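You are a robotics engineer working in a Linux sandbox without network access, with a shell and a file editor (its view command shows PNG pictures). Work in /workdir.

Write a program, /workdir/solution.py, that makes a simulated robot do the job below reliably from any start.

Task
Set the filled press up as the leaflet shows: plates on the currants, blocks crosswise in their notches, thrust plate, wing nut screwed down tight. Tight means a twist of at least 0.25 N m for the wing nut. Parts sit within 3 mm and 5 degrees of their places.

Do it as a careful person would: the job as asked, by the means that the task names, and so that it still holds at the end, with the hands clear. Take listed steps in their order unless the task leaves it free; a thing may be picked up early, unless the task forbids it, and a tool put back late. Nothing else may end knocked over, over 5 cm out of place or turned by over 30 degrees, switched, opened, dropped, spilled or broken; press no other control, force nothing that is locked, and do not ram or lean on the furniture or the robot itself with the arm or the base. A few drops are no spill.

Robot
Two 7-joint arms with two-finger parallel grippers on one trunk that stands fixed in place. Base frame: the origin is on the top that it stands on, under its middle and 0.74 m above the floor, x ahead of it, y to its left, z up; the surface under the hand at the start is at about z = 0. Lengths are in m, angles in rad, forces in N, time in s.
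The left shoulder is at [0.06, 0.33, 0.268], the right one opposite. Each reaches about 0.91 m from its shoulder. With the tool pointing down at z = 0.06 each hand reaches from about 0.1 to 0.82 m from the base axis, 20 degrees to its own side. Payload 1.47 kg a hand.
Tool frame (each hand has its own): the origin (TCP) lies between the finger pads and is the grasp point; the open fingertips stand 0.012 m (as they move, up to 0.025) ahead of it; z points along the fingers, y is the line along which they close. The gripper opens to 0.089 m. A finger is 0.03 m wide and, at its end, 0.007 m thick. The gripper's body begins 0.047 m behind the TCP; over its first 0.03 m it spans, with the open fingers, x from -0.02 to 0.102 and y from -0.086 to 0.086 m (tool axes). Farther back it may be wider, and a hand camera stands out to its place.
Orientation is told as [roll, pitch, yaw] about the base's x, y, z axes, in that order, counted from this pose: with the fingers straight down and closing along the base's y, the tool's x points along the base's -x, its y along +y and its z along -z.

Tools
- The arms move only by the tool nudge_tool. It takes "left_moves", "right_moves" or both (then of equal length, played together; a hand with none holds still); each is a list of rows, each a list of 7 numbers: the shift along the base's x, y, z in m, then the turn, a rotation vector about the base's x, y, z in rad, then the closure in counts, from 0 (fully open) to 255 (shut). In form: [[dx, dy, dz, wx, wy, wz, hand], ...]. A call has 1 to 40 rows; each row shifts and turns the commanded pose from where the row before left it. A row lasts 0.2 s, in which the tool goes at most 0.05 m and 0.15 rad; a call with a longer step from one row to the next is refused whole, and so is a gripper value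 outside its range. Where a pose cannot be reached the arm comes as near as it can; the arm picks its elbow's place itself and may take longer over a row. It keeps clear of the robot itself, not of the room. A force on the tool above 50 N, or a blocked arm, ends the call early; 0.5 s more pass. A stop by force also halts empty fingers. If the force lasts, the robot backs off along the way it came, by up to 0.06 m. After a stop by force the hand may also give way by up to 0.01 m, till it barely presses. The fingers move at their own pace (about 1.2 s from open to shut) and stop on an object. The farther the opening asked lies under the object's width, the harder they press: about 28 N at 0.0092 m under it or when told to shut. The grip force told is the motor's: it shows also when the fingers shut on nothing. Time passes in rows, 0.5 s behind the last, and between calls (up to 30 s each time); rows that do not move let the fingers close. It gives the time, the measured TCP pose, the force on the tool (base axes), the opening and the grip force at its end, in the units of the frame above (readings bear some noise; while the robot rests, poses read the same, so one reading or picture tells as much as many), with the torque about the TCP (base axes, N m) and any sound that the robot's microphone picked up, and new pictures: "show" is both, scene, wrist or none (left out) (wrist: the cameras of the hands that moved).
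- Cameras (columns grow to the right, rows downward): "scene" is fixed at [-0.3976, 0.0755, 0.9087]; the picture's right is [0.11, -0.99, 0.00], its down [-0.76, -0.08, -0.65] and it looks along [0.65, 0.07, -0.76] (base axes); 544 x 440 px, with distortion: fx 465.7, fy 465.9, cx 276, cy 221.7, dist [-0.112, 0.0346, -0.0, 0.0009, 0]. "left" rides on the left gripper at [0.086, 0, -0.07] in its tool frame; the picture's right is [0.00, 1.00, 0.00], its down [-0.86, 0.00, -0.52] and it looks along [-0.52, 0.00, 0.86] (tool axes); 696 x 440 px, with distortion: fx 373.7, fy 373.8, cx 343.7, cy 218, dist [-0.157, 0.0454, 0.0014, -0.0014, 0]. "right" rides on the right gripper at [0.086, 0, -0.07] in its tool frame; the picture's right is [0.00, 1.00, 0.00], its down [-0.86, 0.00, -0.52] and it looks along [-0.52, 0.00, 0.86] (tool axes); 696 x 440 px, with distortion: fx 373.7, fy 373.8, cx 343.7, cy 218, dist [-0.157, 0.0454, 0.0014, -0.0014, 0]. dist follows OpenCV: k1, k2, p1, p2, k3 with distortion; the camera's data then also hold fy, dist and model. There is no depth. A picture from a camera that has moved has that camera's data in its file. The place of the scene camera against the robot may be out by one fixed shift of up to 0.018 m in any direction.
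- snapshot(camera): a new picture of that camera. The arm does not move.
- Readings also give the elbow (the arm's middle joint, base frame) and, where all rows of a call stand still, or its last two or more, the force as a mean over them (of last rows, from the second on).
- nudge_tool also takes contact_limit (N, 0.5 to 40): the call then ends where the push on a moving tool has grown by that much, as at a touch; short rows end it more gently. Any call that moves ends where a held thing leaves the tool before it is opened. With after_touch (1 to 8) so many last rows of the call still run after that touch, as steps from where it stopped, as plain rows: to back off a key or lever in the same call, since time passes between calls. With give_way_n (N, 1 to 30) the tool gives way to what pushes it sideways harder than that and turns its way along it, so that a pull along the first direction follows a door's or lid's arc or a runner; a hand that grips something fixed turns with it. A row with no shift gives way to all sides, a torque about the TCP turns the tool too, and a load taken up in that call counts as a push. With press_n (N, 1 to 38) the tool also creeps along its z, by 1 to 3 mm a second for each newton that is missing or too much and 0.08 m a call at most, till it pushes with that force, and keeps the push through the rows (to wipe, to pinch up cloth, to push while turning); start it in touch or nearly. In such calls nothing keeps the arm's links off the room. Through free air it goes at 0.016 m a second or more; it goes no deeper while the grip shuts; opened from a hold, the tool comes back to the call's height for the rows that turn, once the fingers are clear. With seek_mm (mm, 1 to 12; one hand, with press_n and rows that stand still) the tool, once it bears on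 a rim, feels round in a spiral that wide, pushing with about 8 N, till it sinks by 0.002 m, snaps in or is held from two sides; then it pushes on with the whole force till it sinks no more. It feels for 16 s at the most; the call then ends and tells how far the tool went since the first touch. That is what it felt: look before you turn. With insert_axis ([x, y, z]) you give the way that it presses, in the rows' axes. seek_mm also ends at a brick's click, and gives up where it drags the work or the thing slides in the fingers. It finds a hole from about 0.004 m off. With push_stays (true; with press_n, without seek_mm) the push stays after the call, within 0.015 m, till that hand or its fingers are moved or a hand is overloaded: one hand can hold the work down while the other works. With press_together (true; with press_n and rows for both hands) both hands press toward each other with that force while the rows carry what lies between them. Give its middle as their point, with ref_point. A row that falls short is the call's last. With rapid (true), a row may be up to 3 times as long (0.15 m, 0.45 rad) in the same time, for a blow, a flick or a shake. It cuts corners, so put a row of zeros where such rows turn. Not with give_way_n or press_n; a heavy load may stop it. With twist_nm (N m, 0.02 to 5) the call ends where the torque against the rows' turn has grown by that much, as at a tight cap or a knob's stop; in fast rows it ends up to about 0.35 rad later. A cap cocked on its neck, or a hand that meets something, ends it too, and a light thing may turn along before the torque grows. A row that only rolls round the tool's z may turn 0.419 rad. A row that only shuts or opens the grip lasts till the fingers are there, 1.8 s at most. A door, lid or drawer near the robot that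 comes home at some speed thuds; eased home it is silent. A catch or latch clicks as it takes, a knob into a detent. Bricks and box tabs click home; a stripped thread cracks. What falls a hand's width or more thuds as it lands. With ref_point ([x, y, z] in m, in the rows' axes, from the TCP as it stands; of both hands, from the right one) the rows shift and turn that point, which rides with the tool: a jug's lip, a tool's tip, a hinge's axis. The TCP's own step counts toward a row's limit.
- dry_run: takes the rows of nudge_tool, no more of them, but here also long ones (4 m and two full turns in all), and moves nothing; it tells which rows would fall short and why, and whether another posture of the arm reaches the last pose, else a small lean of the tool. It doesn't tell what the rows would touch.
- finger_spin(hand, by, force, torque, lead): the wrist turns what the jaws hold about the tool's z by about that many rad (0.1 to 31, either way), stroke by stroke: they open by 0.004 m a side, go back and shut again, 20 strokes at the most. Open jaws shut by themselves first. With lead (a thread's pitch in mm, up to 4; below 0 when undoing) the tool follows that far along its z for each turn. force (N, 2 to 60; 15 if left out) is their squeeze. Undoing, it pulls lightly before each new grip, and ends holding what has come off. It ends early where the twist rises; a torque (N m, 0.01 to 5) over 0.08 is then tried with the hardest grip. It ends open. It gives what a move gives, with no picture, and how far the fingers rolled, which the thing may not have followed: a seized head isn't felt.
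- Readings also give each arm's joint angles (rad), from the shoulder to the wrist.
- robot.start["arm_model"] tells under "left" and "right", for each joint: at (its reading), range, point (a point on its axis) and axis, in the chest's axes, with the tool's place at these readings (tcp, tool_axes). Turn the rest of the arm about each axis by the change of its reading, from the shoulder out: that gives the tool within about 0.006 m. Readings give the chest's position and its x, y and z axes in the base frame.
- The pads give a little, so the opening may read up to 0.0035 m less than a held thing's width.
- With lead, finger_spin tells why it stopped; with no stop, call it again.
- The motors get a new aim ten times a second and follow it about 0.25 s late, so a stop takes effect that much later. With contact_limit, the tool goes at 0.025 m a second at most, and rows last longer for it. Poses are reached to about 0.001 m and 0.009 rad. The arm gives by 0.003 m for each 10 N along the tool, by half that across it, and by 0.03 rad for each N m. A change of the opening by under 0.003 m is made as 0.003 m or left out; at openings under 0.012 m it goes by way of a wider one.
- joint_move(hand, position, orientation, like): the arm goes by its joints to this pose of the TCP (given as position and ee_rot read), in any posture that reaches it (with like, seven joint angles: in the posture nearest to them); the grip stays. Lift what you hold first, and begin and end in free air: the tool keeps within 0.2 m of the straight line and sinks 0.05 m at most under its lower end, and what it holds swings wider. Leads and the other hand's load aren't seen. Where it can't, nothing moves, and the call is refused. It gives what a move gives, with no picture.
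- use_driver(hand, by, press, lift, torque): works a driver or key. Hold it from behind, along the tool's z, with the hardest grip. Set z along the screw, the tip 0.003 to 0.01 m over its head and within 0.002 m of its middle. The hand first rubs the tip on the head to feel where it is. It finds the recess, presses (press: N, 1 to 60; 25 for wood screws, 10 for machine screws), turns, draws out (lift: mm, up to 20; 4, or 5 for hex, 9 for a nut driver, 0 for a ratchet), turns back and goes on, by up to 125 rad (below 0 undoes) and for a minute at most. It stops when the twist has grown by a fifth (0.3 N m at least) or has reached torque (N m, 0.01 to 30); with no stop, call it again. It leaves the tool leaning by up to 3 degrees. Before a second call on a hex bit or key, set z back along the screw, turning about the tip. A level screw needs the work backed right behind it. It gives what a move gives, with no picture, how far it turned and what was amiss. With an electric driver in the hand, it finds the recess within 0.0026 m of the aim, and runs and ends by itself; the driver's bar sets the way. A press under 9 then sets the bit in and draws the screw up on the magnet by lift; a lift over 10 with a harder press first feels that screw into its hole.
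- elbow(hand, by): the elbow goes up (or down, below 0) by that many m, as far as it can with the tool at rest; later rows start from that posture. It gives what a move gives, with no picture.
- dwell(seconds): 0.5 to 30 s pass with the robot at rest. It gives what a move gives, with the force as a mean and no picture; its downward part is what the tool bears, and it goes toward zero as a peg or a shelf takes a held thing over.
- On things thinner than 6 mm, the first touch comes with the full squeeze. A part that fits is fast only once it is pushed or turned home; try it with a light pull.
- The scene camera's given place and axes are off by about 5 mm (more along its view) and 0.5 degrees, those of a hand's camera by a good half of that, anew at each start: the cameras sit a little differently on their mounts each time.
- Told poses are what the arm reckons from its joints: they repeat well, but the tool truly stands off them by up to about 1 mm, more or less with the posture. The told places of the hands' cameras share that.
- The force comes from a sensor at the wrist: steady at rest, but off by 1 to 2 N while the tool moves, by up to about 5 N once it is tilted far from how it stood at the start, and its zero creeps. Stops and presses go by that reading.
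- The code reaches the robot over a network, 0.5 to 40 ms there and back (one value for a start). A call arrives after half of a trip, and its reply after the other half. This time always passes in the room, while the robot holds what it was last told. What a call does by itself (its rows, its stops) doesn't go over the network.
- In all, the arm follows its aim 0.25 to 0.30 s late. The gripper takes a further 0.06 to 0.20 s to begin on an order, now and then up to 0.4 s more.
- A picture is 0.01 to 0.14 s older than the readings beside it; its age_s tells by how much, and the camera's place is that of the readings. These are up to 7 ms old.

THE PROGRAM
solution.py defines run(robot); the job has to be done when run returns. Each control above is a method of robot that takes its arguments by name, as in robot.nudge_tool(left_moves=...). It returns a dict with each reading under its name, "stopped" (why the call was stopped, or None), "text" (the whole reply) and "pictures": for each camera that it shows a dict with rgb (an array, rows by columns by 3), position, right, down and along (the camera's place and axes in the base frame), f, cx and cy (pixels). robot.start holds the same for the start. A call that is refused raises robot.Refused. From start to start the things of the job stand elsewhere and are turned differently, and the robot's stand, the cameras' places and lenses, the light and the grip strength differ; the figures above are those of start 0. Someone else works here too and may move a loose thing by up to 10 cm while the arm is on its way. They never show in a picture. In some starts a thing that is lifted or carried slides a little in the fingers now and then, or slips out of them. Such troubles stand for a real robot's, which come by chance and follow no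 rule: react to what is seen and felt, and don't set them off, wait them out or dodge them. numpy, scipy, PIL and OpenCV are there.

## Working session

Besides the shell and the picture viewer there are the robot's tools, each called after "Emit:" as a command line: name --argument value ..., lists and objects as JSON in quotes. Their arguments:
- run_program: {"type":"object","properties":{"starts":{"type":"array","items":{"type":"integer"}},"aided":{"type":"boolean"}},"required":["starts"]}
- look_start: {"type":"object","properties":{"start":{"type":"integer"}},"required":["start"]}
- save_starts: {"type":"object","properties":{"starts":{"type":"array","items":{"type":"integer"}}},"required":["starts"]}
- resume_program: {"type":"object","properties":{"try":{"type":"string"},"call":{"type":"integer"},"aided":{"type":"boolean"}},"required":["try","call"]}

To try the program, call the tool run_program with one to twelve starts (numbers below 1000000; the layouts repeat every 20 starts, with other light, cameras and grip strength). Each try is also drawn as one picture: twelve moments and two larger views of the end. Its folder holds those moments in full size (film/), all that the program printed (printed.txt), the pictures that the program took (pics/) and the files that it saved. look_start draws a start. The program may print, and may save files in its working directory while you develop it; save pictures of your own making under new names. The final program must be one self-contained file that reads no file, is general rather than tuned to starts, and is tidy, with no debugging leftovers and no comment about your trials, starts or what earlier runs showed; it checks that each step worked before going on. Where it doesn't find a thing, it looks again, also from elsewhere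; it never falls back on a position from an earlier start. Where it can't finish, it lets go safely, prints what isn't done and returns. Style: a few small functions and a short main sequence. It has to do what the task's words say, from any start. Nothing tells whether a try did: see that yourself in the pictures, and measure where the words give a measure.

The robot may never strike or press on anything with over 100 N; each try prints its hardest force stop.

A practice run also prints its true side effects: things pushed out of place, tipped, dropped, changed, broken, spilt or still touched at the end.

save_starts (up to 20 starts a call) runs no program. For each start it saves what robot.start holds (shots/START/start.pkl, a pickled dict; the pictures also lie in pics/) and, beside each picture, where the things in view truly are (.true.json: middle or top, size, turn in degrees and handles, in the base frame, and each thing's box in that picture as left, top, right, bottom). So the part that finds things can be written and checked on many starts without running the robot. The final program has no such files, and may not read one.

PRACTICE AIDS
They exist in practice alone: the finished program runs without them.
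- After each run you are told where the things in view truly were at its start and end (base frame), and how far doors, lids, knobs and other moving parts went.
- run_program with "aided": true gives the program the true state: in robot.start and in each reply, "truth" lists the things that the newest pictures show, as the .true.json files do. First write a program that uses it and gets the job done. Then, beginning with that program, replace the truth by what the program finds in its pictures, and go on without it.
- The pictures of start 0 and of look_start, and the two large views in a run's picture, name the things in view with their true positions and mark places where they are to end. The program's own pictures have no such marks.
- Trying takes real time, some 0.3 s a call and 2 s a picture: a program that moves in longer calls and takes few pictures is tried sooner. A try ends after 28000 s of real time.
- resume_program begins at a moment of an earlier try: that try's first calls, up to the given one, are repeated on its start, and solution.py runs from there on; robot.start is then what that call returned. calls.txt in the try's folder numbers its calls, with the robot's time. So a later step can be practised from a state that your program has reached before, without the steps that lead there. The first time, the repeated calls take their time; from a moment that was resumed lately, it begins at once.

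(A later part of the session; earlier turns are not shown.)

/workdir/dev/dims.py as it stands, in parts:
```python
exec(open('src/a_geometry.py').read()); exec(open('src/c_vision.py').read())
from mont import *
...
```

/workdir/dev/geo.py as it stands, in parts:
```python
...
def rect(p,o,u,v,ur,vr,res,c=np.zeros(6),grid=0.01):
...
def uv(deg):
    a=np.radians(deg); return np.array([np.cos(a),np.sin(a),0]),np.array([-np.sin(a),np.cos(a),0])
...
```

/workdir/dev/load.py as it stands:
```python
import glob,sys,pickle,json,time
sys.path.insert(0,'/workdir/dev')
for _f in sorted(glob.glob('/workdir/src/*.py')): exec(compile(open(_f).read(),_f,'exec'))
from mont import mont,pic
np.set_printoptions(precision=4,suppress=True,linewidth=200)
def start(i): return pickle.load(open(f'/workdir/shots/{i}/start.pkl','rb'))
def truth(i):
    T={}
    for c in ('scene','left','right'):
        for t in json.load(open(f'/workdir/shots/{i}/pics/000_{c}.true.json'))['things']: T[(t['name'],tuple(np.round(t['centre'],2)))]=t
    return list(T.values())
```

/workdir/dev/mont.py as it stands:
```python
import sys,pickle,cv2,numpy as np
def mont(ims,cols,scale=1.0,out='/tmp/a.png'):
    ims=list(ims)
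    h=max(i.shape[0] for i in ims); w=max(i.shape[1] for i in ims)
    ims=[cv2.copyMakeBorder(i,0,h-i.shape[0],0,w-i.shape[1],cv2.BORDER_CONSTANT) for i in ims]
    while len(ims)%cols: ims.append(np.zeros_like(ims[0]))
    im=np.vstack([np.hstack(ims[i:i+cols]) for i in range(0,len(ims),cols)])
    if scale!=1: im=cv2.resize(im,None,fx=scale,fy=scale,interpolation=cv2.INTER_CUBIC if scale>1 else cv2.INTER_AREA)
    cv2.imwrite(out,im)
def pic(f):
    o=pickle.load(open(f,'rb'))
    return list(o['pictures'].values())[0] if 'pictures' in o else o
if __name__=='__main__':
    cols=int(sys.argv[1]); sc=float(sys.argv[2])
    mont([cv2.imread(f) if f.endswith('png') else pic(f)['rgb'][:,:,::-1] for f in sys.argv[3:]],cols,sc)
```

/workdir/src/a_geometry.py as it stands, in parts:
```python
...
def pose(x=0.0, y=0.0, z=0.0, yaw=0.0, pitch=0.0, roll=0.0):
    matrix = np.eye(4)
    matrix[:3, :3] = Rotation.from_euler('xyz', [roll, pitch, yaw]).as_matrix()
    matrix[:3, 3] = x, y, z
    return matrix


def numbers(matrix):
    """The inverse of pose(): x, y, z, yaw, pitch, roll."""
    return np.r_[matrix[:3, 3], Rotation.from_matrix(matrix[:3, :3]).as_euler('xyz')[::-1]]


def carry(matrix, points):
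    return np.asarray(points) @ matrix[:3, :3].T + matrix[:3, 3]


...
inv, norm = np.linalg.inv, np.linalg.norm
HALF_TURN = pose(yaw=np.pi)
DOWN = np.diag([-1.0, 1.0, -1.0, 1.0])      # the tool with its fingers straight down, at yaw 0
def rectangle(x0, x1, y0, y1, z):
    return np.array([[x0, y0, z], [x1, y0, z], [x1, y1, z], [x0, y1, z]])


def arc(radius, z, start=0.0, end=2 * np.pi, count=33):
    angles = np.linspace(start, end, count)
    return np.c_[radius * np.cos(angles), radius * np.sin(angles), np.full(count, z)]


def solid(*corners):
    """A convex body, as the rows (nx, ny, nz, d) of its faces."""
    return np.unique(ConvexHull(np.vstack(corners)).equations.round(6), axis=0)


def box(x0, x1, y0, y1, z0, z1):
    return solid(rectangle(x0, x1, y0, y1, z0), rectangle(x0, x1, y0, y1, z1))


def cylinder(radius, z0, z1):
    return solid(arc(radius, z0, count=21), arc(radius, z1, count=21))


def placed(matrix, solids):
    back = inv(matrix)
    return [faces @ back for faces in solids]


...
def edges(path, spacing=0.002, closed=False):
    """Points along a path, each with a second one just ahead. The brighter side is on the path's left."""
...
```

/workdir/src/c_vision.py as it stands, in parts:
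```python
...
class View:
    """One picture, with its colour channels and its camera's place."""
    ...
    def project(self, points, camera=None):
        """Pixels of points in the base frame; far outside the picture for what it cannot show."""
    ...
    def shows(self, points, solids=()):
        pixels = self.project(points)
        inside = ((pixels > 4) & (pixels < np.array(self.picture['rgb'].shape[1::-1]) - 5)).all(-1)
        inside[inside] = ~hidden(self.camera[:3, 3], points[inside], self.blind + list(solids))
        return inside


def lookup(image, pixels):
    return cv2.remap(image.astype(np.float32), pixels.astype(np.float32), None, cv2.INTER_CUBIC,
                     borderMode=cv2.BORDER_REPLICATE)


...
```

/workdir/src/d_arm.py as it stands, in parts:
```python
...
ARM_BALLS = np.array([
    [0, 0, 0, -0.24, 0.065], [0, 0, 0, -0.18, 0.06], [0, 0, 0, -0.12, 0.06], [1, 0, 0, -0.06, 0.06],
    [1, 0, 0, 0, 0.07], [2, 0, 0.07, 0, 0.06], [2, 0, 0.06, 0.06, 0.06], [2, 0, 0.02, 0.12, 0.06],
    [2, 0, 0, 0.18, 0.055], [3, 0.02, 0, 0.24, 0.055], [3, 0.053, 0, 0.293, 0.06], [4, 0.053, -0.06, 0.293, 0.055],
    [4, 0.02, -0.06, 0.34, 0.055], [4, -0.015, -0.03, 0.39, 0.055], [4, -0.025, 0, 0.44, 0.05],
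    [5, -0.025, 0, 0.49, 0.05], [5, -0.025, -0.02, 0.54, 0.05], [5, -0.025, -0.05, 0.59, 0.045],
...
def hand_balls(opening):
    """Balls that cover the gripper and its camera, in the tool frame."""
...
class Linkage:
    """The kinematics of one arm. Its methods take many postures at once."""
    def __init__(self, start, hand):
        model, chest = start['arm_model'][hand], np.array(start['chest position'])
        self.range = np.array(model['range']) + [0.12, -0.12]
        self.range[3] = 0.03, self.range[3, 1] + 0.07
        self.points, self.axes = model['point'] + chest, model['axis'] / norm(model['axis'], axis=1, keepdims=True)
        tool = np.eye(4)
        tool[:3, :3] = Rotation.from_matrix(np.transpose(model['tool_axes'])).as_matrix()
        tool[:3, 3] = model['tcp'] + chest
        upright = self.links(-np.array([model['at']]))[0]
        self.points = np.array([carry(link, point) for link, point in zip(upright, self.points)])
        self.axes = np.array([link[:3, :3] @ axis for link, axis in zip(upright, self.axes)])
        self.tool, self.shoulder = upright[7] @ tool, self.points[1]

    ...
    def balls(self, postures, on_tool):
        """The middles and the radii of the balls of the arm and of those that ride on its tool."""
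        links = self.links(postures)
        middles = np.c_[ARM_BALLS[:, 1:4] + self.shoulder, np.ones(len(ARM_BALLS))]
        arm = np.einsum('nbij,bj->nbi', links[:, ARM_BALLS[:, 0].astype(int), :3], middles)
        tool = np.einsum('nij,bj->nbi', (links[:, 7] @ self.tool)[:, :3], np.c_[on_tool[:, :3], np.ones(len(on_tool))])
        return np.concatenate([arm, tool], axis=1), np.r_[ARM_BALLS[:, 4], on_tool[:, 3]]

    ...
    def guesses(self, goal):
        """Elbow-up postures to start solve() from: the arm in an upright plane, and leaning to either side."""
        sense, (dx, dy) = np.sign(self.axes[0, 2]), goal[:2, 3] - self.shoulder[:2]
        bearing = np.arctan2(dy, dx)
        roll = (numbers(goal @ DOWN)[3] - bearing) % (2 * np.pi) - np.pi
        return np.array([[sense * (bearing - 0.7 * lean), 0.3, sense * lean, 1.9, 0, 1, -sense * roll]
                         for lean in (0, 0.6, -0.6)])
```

View /tmp/a.png

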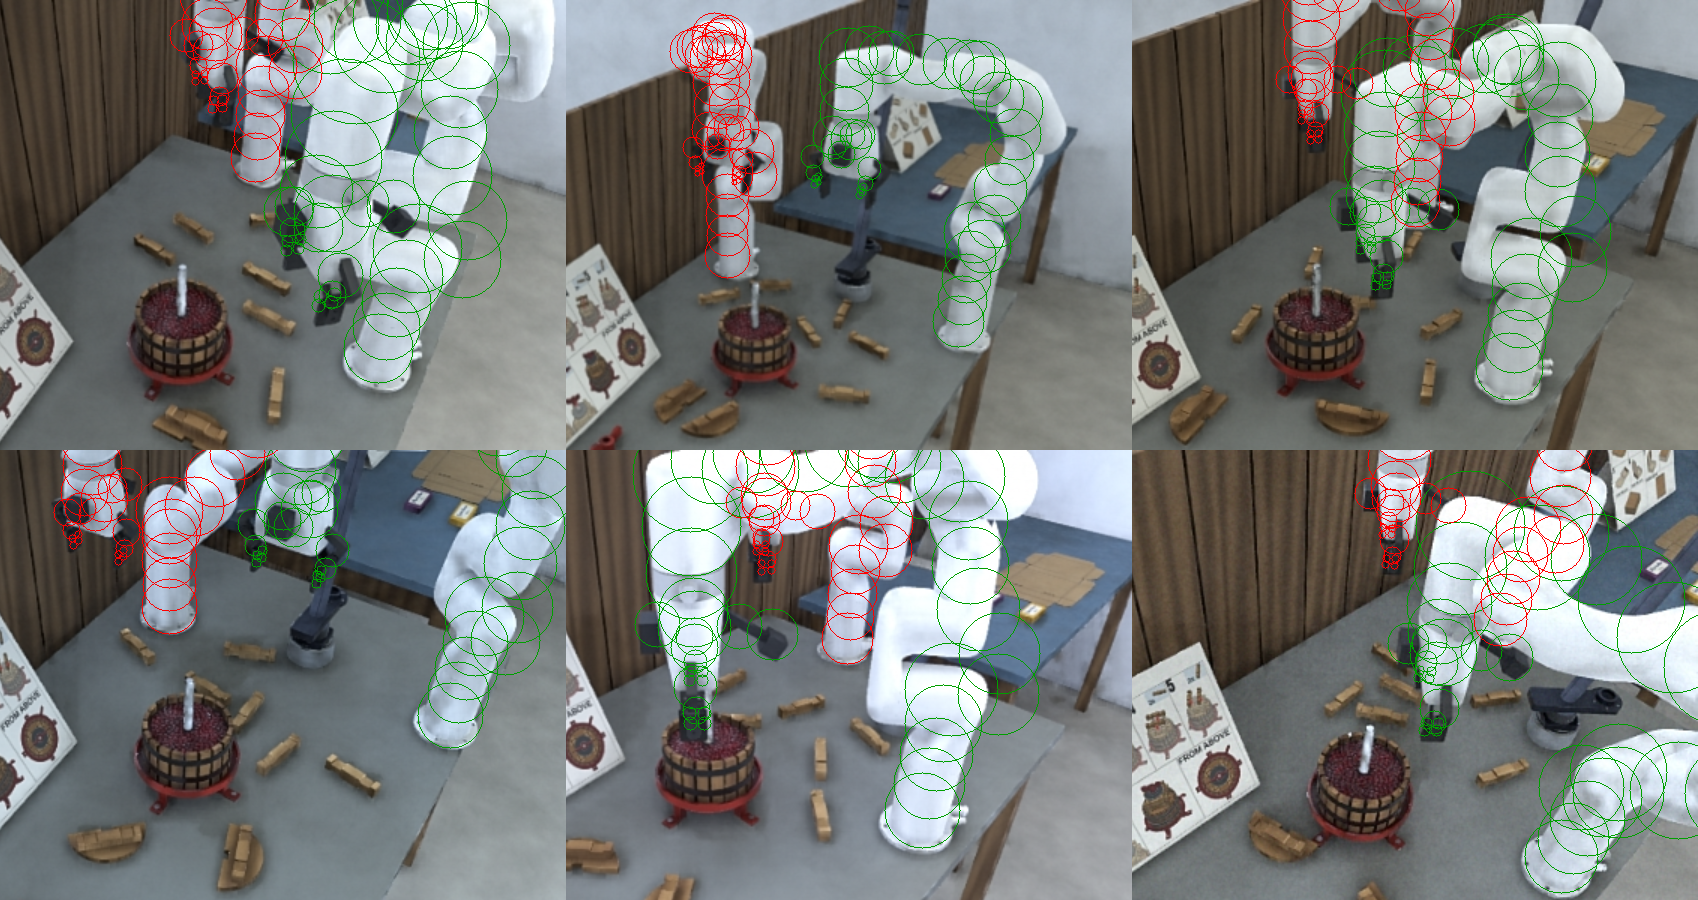

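```bash
cd /workdir && python3 - <<'E'
p='src/d_arm.py'; s=open(p).read()
s=s.replace("middles = np.c_[ARM_BALLS[:, 1:4] + self.shoulder,","middles = np.c_[ARM_BALLS[:, 1:4] * [1, self.sense, 1] + self.shoulder,")
s=s.replace("self.tool, self.shoulder = upright[7] @ tool, self.points[1]","self.tool, self.shoulder, self.sense = upright[7] @ tool, self.points[1], np.sign(self.axes[0, 2])")
s=s.replace("sense, (dx, dy) = np.sign(self.axes[0, 2]), goal","sense, (dx, dy) = self.sense, goal")
open(p,'w').write(s)
E
cat > /tmp/t.py <<'E'
exec(open('/workdir/dev/load.py').read())
ims=[]
for i in (4,7,17,18,3,5):
    s=start(i); V=View(s['pictures']['scene']); im=cv2.resize(V.picture['rgb'][:,:,::-1],None,fx=1.9,fy=1.9)
    for h in ('left','right'):
        L=Linkage(s,h); c,r=L.balls(np.array([s[h+'_joint angles']]),hand_balls(0.089))
        for p,rr in zip(c[0],r):
            d=carry(inv(V.camera),p)[2]; cv2.circle(im,tuple((V.project(p)*1.9).round().astype(int)),int(1.9*rr/d*V.picture['f']),(0,160,0) if h=='left' else (0,0,255),1)
    ims.append(im[:500,420:])
mont(ims,3)
E
python3 /tmp/t.py
```

```text
(no output)
```

View /tmp/a.png

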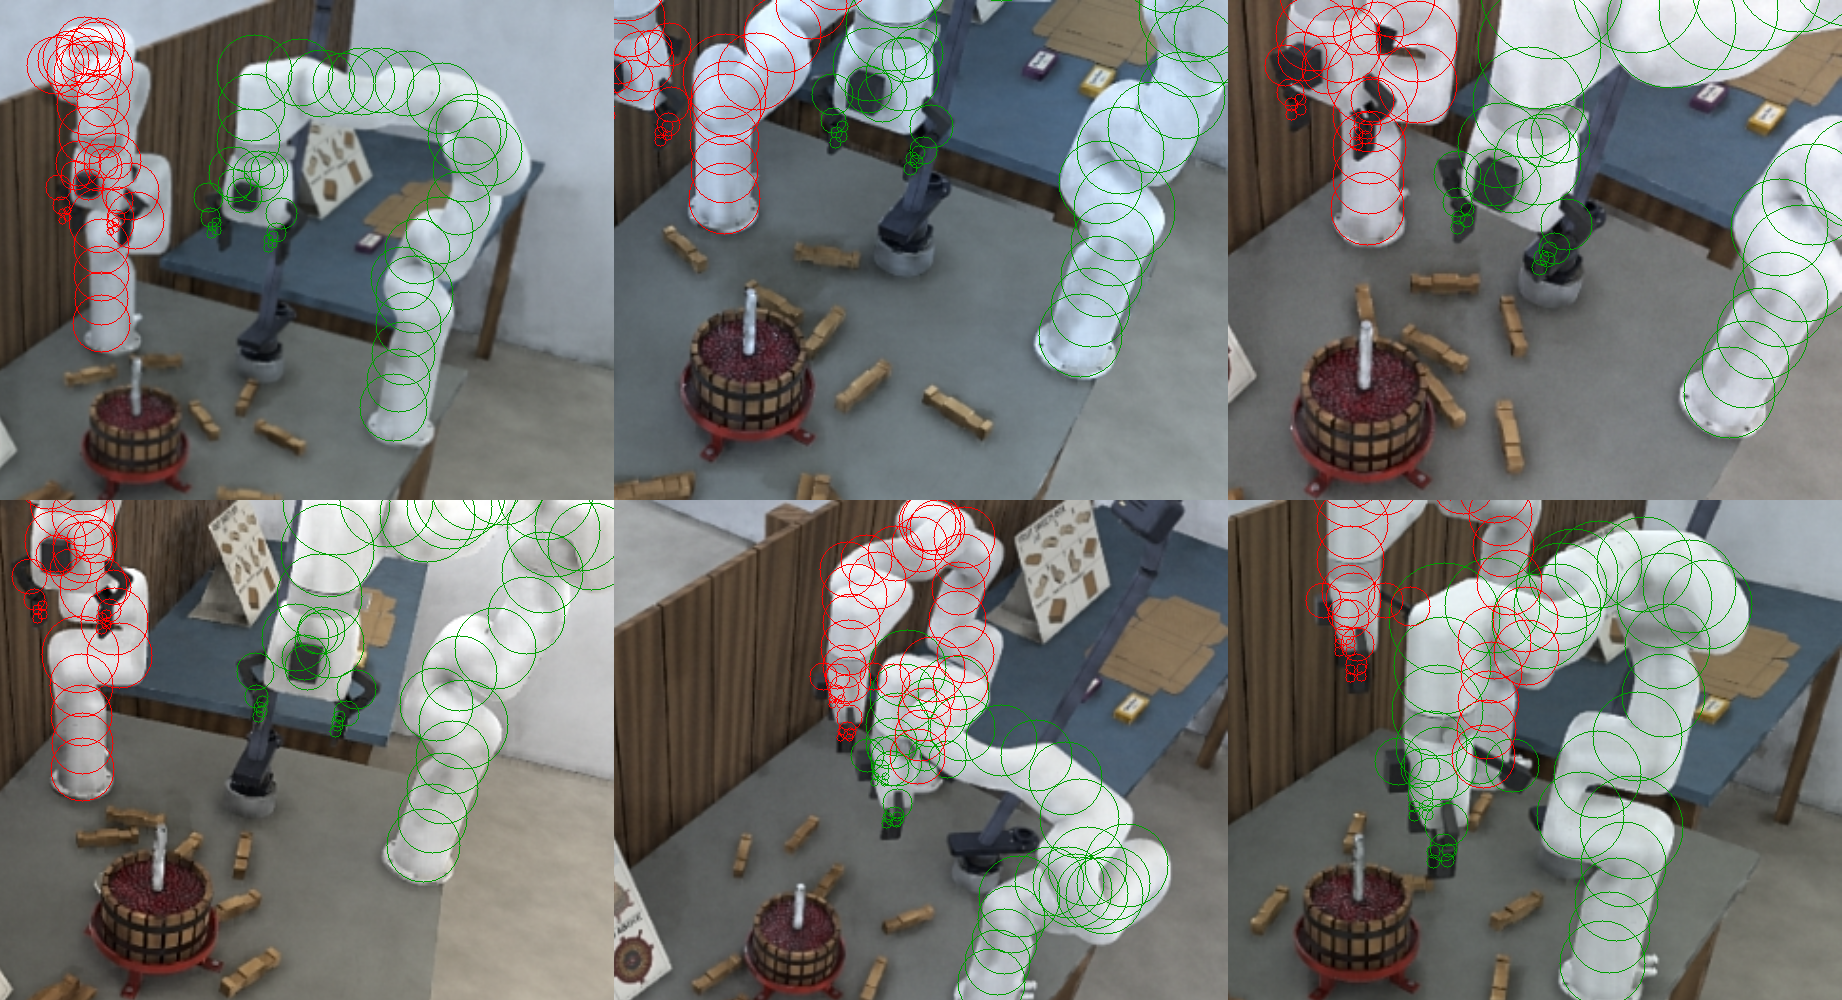

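```bash
cd /workdir && python3 - <<'E'
p='src/d_arm.py'; s=open(p).read()
s=s.replace("[2, 0, 0.07, 0, 0.06], [2, 0, 0.06, 0.06, 0.06]","[2, 0, 0.075, 0, 0.065], [2, 0, 0.07, 0.06, 0.06]")
s=s.replace("[4, 0.053, -0.06, 0.293, 0.055],\n    [4, 0.02, -0.06, 0.34, 0.055]","[4, 0.053, -0.07, 0.293, 0.065],\n    [4, 0.01, -0.07, 0.34, 0.06]")
open(p,'w').write(s)
p='src/a_geometry.py'; s=open(p).read()
s+='''

def beside(outline, *gaps):
    """Points that run round a closed anticlockwise outline at these gaps, inside it for gaps below zero."""
    pairs = edges(outline, closed=True)
    outward = np.cross(pairs[:, 1] - pairs[:, 0], [0, 0, 1e4])
    return np.vstack([pairs[:, 0] + gap * outward for gap in gaps])
'''
open(p,'w').write(s)
E
cat > src/b_things.py <<'E'


# ---------------------------------------------------------------- the things

RIM, SPINDLE_TOP = 0.134, 0.233     # heights of the basket's rim and of the spindle's tip
NOTCH = 0.032                       # from a bar's middle to each notch, and from the spindle to each bar
LAP = 0.010                         # how far two crossed bars sink into each other


def bar_edges(top):
    faces = [edges(rectangle(x0, x1, -0.01, 0.01, top), closed=True)
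             for x0, x1 in ((-0.055, -0.0443), (-0.0197, 0.0197), (0.0443, 0.055))]
    floors = [edges([[side * (x - 0.008), -side * 0.01, top - 0.005], [side * (x + 0.008), -side * 0.01, top - 0.005]])
              for side in (1, -1) for x in (NOTCH, -NOTCH)]
    return np.vstack(faces + floors)


def bar_solids(top):
    steps = [(-0.0548, 0.0548, 0.0053), (-0.0548, -0.044, 0.0003), (-0.02, 0.02, 0.0003), (0.044, 0.0548, 0.0003)]
    return [box(x0, x1, -0.0098, 0.0098, 0, top - below) for x0, x1, below in steps]


def half_disc(z, less=0.0):
    return arc(0.069 - less, z, 0.015, np.pi - 0.015, 15) - [0, NOTCH, 0]


class Kind:
    """What is known about one sort of part: its looks, its shape, and where the fingers take it."""

    def __init__(self, name, colour, height, outline, rims, solids, turns, width, holds):
        self.name, self.colour, self.height, self.outline, self.solids = name, colour, height, outline, solids
        self.edges, self.width = np.vstack(rims), width
        self.turns = [pose(yaw=2 * np.pi * turn / turns) for turn in range(turns)]
        self.holds = [hold @ HALF_TURN @ DOWN for hold in holds]
        self.pattern = [(colour, beside(outline, -0.003), 1), (colour, beside(outline, 0.012, 0.02), -1)]
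        foot = edges(outline * [1, 1, 0], 0.02, closed=True)[:, 0]
        self.balls = np.c_[foot + [0, 0, 0.005], np.full(len(foot), 0.005)]


CUT_OUT = [[-0.069, -0.031], [-0.0097, -0.031], [-0.0097, -0.0226], [0.0097, -0.0226], [0.0097, -0.031], [0.069, -0.031]]
WING = rectangle(0.029, 0.042, -0.004, 0.004, 0.037)
PLATE = Kind('pressing plate', 'wood', 0.032, half_disc(0.008),
             [bar_edges(0.032), edges(half_disc(0.012)), edges(np.c_[CUT_OUT, [0.012] * 6])],
             bar_solids(0.032) + [solid(half_disc(0, 0.001), half_disc(0.0117, 0.001))],
             1, 0.02, [pose(0.04, 0, 0.0405), pose(-0.04, 0, 0.0405, np.pi)])
BLOCK = Kind('press block', 'wood', 0.024, rectangle(-0.055, 0.055, -0.01, 0.01, 0.012),
             [bar_edges(0.024)], bar_solids(0.024), 2, 0.02, [pose(0.04, 0, 0.0375)])
THRUST = Kind('thrust plate', 'dark', 0.018, arc(0.044, 0.004)[:-1],
              [edges(arc(0.044, 0.005)), edges(arc(0.009, 0.018))],
              [cylinder(0.043, 0, 0.0047), cylinder(0.0175, 0, 0.0177)], 12, 0.036, [pose(z=0.0315)])
NUT = Kind('wing nut', 'red', 0.037, np.array([[0.043, 0.005, 0.025], [0, 0.016, 0.025], [-0.043, 0.005, 0.025],
                                               [-0.043, -0.005, 0.025], [0, -0.016, 0.025], [0.043, -0.005, 0.025]]),
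           [edges(arc(0.0082, 0.027)[::-1]), edges(arc(0.016, 0.025, 0.5, 2.64, 11)), edges(WING),
            edges(arc(0.016, 0.025, 3.64, 5.78, 11)), edges(carry(HALF_TURN, WING))],
           [cylinder(0.015, 0, 0.024), box(-0.041, 0.041, -0.0035, 0.0035, 0.01, 0.026),
            box(0.028, 0.041, -0.0035, 0.0035, 0.01, 0.0367), box(-0.041, -0.028, -0.0035, 0.0035, 0.01, 0.0367)],
           2, 0.032, [pose(z=0.03)])
KINDS = PLATE, BLOCK, THRUST, NUT

STAVES = np.vstack([carry(pose(yaw=turn * np.pi / 10), edges(rectangle(0.0712, 0.079, -0.0094, 0.0094, RIM), 0.003, True))
                    for turn in range(20)])
SPINDLE, BASKET = cylinder(0.009, 0, SPINDLE_TOP), cylinder(0.086, 0, RIM - 0.0005)
PRESS = [SPINDLE, BASKET, cylinder(0.1, 0, 0.062), box(-0.118, 0.118, -0.013, 0.013, 0, 0.03),
         box(-0.013, 0.013, -0.118, 0.118, 0, 0.03)] + placed(pose(0.1, 0.1), [cylinder(0.04, 0, 0.046)])
PRESS_PATTERN = [('red', np.vstack([arc(radius, RIM - 0.01) for radius in (0.03, 0.045, 0.06)]), 0.7),
                 ('red', arc(0.075, RIM, count=60), -0.5), ('wood', arc(0.075, RIM, count=60), 0.5),
                 ('wood', arc(0.125, RIM, count=60), -0.2)]
SPOUT = np.linspace([0.073, 0.073, 0.04], [0.086, 0.086, 0.04], 9)
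FEET = np.vstack([arc(radius, 0.004, turn - 0.07, turn + 0.07, 5) for radius in (0.1, 0.11) for turn in np.arange(4) * np.pi / 2])
SPOUT_PATTERN = [('red', SPOUT, 0.5), ('red', FEET, 0.4), ('paper', arc(0.033, 0.024) + [0.1, 0.1, 0], 0.3)]

LEAFLET = solid(rectangle(-0.22, 0.22, -0.11, 0.11, 0), rectangle(-0.22, 0.22, -0.11, -0.085, 0.275))
LEAFLET_PATTERN = [('paper', np.linspace([-0.21, 0.112, 0], [0.21, 0.112, 0], 60), -0.25)] + [
    ('paper', np.c_[xs, np.full(len(xs), 0.097 - 0.727 * z), np.full(len(xs), z)], weight)
    for z in (0.012, 0.09, 0.17, 0.25)
    for xs, weight in ((np.linspace(-0.2, 0.2, 60), 0.15), (np.array([-0.2, 0.2]), 0.1), (np.array([-0.225, 0.225]), -0.15))]
WALL = box(-2, 2, -0.1, 0.01, -1, 0.56)
WALL_PATTERN = [('wood', np.linspace([-0.4, y, 0], [0.4, y, 0], 100), weight)
                for y, weight in ((-0.15, 0.25), (-0.08, 0.25), (-0.03, 0.25), (-0.01, 0.25), (0.01, -0.5), (0.03, -0.5))]
TABLE = box(-2, 2, -2, 2, -1, 0)
MAST = [cylinder(0.055, 0, 0.08), box(-0.1, 0.09, -0.04, 0.04, 0.06, 0.115),
        solid(arc(0.035, 0.09) + [-0.01, 0, 0], arc(0.045, 0.9) + [-0.2, 0, 0])]
E
cat >> src/c_vision.py <<'E'


def top_view(views, channel, points, solids):
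    """The channel's mean over the views at a grid of points; a middling value where none shows them."""
    total, count = np.full(points.shape[:2], 0.004), np.full(points.shape[:2], 0.01)
    for view in views:
        shown = view.shows(points.reshape(-1, 3), solids).reshape(count.shape)
        total, count = total + shown * lookup(view.channel(channel), view.project(points)), count + shown
    return (total / count).astype(np.float32)


def search(views, pattern, middle, span, cell, yaws, solids=(), most=1):
    """The places within span of the middle that best match a pattern of (channel, level points, weight).

    Gives up to `most` pairs of score and pose, the best first.
    """
    steps = np.arange(-round(span / cell), round(span / cell) + 1) * cell
    x, y = np.meshgrid(middle[0] + steps, middle[1] + steps)
    reach = int(max(norm(points[:, :2], axis=1).max() for _, points, _ in pattern) / cell) + 2
    scores = np.zeros((len(yaws),) + x.shape, np.float32)
    for layer in {(channel, points[0, 2]) for channel, points, _ in pattern}:
        image = top_view(views, layer[0], np.dstack([x, y, np.full(x.shape, layer[1])]), solids)
        for score, yaw in zip(scores, yaws):
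            kernel = np.zeros((2 * reach + 1, 2 * reach + 1), np.float32)
            for channel, points, weight in pattern:
                if (channel, points[0, 2]) == layer:
                    cells = np.rint(carry(pose(yaw=yaw), points) / cell).astype(int) + reach
                    np.add.at(kernel, (cells[:, 1], cells[:, 0]), weight / len(points))
            score += cv2.filter2D(image - 0.4, -1, kernel, borderType=cv2.BORDER_CONSTANT) + 0.4 * kernel.sum()
    best, found = scores.max(0), []
    for _ in range(most):
        at = np.unravel_index(best.argmax(), best.shape)
        found.append((best[at], pose(x[at], y[at], 0, yaws[scores[:, at[0], at[1]].argmax()])))
        best[np.hypot(x - x[at], y - y[at]) < 0.028] = -1
    return found


def all_round(count, turns=1):
    return np.arange(count) * 2 * np.pi / count / turns
E
cat > /tmp/t.py <<'E'
exec(open('/workdir/dev/load.py').read())
FINGERS=[box(-0.017,0.017,s*0.04,s*0.06,-0.06,0.015) for s in (1,-1)]
ims=[]
for i in range(20):
    s=start(i); t0=time.time()
    V=[View(s['pictures']['scene'])]+[View(s['pictures'][h],blind=placed(pose(*s[h+'_position'],*s[h+'_ee_rot'][::-1])@DOWN,FINGERS)) for h in ('left','right')]
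    sp,P=search(V,PRESS_PATTERN,(0.4,0),0.55,0.005,[0],MAST)[0]
    sy,Py=search(V,SPOUT_PATTERN,P[:2,3],0.15,0.003,all_round(120),MAST+placed(P,PRESS[:3]))[0]
    sl,L=search(V,LEAFLET_PATTERN,(0.5,0),0.75,0.008,all_round(72),MAST+placed(P,PRESS))[0]
    sw,W=search(V,WALL_PATTERN,(0.4,0),1.0,0.01,all_round(120),MAST+placed(P,PRESS)+placed(L,[LEAFLET]))[0]
    d=[t for t in truth(i) if t['name']=='juice dish']
    tp=pose(*d[0]['centre'][:2],0,np.radians(d[0]['yaw']))@pose(-0.1,-0.1) if d else P
    print(i,'%.1fs'%(time.time()-t0),'press %.2f'%sp,(P-tp)[:2,3].round(3),'yaw %.2f %.0f'%(sy,np.degrees(numbers(inv(tp)@Py)[3])),'leaflet %.2f'%sl,numbers(inv(tp)@L)[[0,1,3]].round(3),'wall %.2f'%sw,numbers(inv(W)@tp)[[1,3]].round(3))
    im=V[0].picture['rgb'][:,:,::-1].copy()
    def dr(T,pts,c): cv2.polylines(im,[V[0].project(carry(T,pts)).round().astype(np.int32)],False,c,1)
    dr(P,arc(0.075,RIM),(0,255,0)); dr(L,[[-.21,.097,0],[.21,.097,0],[.21,-.096,.265],[-.21,-.096,.265],[-.21,.097,0]],(0,0,255)); dr(W,np.linspace([-.4,0,0],[.4,0,0],9),(255,255,0))
    ims.append(im)
mont(ims,5,0.66)
E
python3 /tmp/t.py
```

```text
0 3.3s press 0.61 [0.004 0.001] yaw 0.69 162 leaflet 0.63 [-0.056 -0.381  1.047] wall 0.81 [ 0.427 -3.142]
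1 4.1s press 0.54 [-0.002  0.001] yaw 0.61 3 leaflet 0.51 [-0.22   0.27  -2.967] wall 0.53 [ 0.426 -3.142]
2 4.2s press 0.53 [-0.002  0.001] yaw 0.75 -3 leaflet 0.61 [ 0.266 -0.295  3.142] wall 0.71 [ 0.412 -3.142]
3 4.3s press 0.55 [-0.002 -0.004] yaw 0.75 3 leaflet 0.66 [ 0.917  0.333 -1.047] wall 0.80 [ 0.412 -3.142]
4 4.5s press 0.60 [0. 0.] yaw 0.76 -3 leaflet 0.52 [-0.306  0.192 -3.054] wall 0.80 [ 0.419 -3.089]
5 4.4s press 0.65 [-0.002  0.001] yaw 0.82 3 leaflet 0.73 [0.662 0.236 1.134] wall 0.76 [ 0.419 -3.142]
6 3.8s press 0.78 [-0.002  0.001] yaw 0.81 -0 leaflet 0.55 [-0.39   0.203  3.142] wall 0.95 [ 0.433 -3.142]
7 3.6s press 0.59 [0. 0.] yaw 0.68 21 leaflet 0.61 [0.558 0.344 0.524] wall 0.39 [ 0.678 -0.262]
8 3.8s press 0.50 [-0.002 -0.004] yaw 0.78 -3 leaflet 0.67 [ 0.374 -0.21  -2.967] wall 0.58 [0.862 3.089]
9 3.9s press 0.68 [-0.002  0.006] yaw 0.81 -3 leaflet 0.81 [0.526 0.157 0.785] wall 0.83 [ 0.426 -3.142]
10 3.8s press 0.57 [0. 0.] yaw 0.75 -135 leaflet 0.62 [ 0.341 -0.052  0.785] wall 0.69 [ 0.428 -0.785]
11 3.2s press 0.66 [-0.001  0.002] yaw 0.69 -12 leaflet 0.69 [-0.264  0.259  2.967] wall 0.92 [ 0.433 -3.142]
12 3.4s press 0.66 [-0.002  0.002] yaw 0.83 -0 leaflet 0.57 [-0.344  0.275  3.142] wall 0.92 [ 0.425 -3.142]
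13 3.2s press 0.67 [-0.002  0.001] yaw 0.77 -0 leaflet 0.69 [-0.271  0.276  3.054] wall 0.90 [ 0.433 -3.142]
14 3.6s press 0.59 [0. 0.] yaw 0.79 -138 leaflet 0.73 [-0.294 -0.401 -1.92 ] wall 0.86 [ 0.428 -0.785]
15 4.2s press 0.65 [-0.002  0.001] yaw 0.80 3 leaflet 0.69 [0.849 0.242 0.611] wall 0.81 [ 0.426 -3.142]
16 3.7s press 0.60 [-0.001  0.001] yaw 0.82 -0 leaflet 0.79 [ 0.804  0.388 -0.96 ] wall 0.73 [ 0.427 -3.142]
17 3.1s press 0.71 [-0.005  0.   ] yaw 0.68 30 leaflet 0.63 [0.518 0.144 1.833] wall 0.62 [0.42  3.142]
18 3.5s press 0.80 [ 0.    -0.005] yaw 0.78 -3 leaflet 0.65 [-0.37   0.256 -3.142] wall 0.97 [0.43  3.142]
19 3.5s press 0.72 [-0.002  0.001] yaw 0.78 6 leaflet 0.68 [ 0.515 -0.042  1.571] wall 0.88 [-0.782 -1.047]
```

View /tmp/a.png

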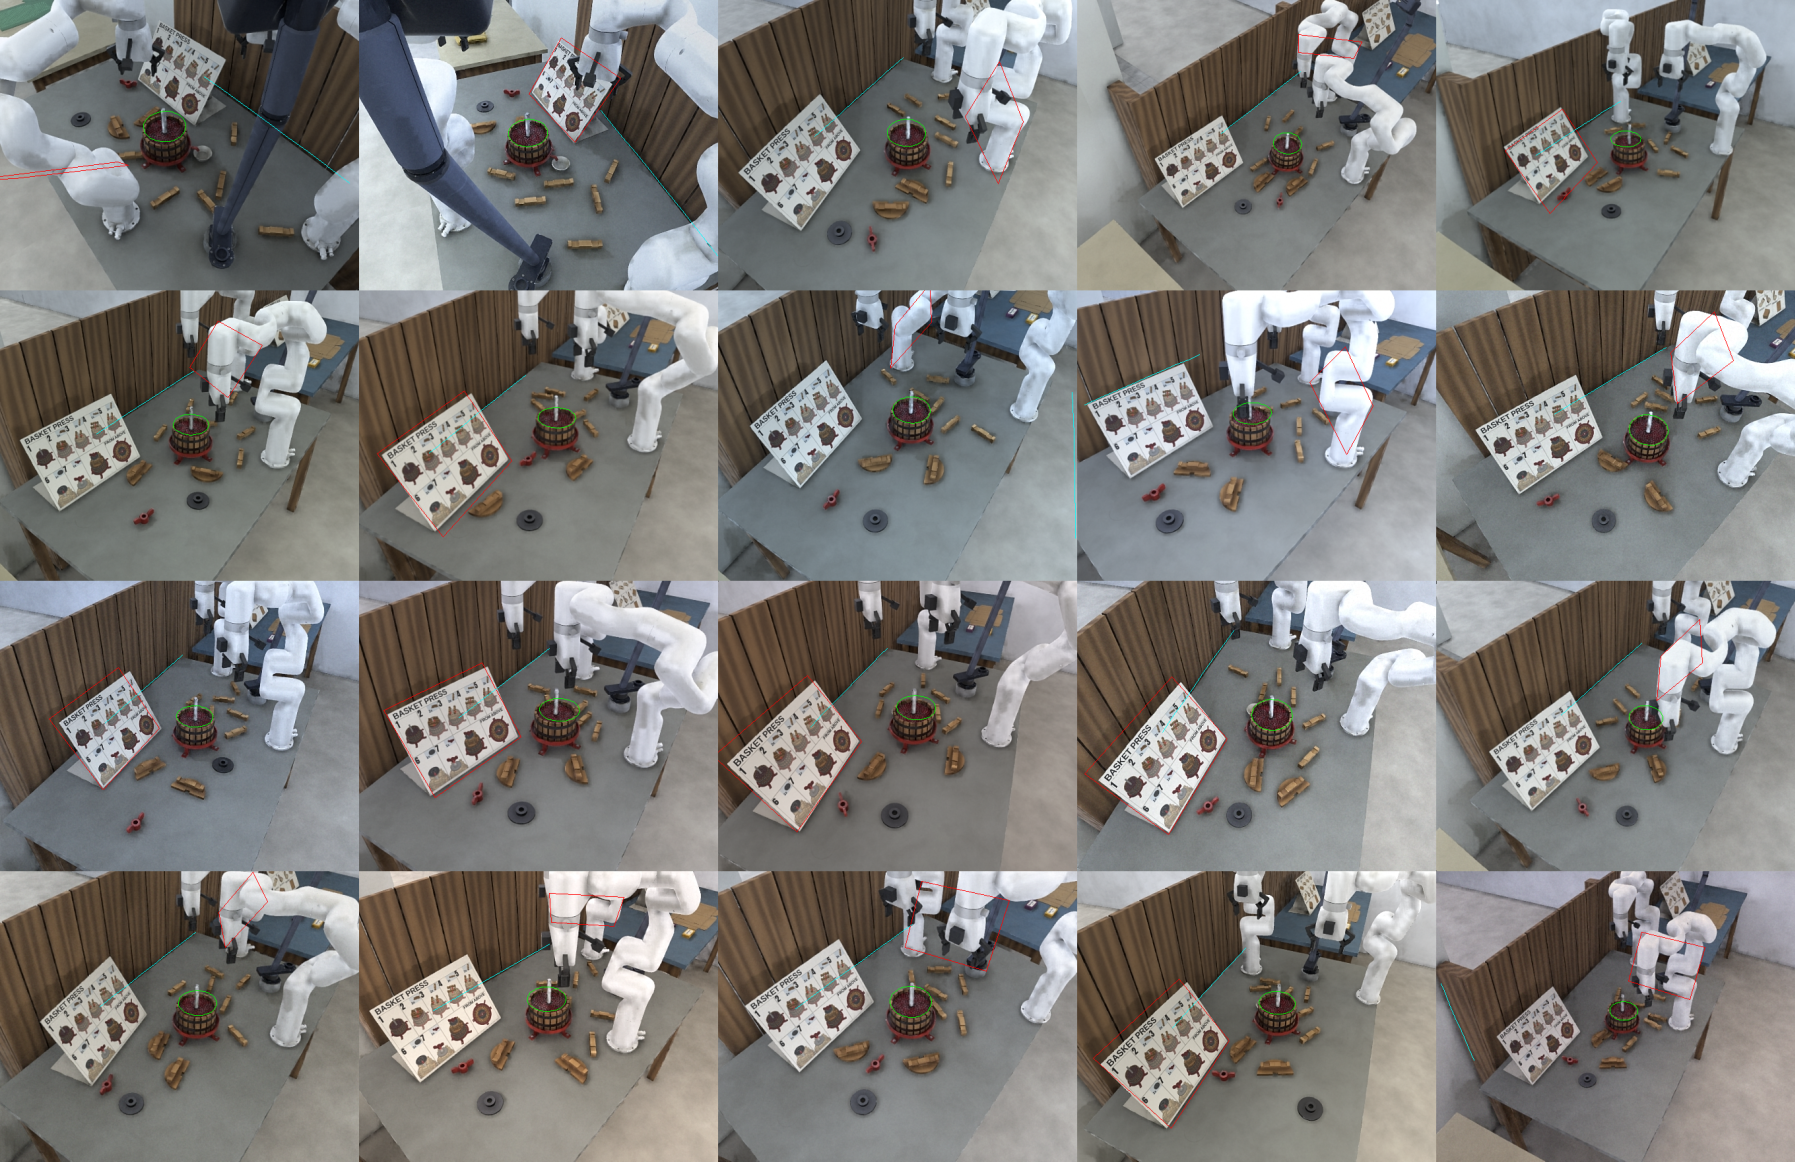

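```bash
cd /workdir && cat > /tmp/t.py <<'E'
from geo import *
import pickle
ims=[]
for i,(x,y,a) in {11:(0.714,0.142,34),7:(0.709,-0.347,3)}.items():
    s=pickle.load(open(f'shots/{i}/start.pkl','rb')); u,v=uv(a)
    for c in ('scene','left' if i==11 else 'right'):
        ims.append(rect(s['pictures'][c],np.array([x,y,0])+0.097*v,-u,Z-0.727*v,(-0.25,0.25),(-0.03,0.3),0.0008,grid=0.05))
mont(ims,2)
E
PYTHONPATH=$PYTHONPATH:dev python3 /tmp/t.py
```

```text
(no output)
```

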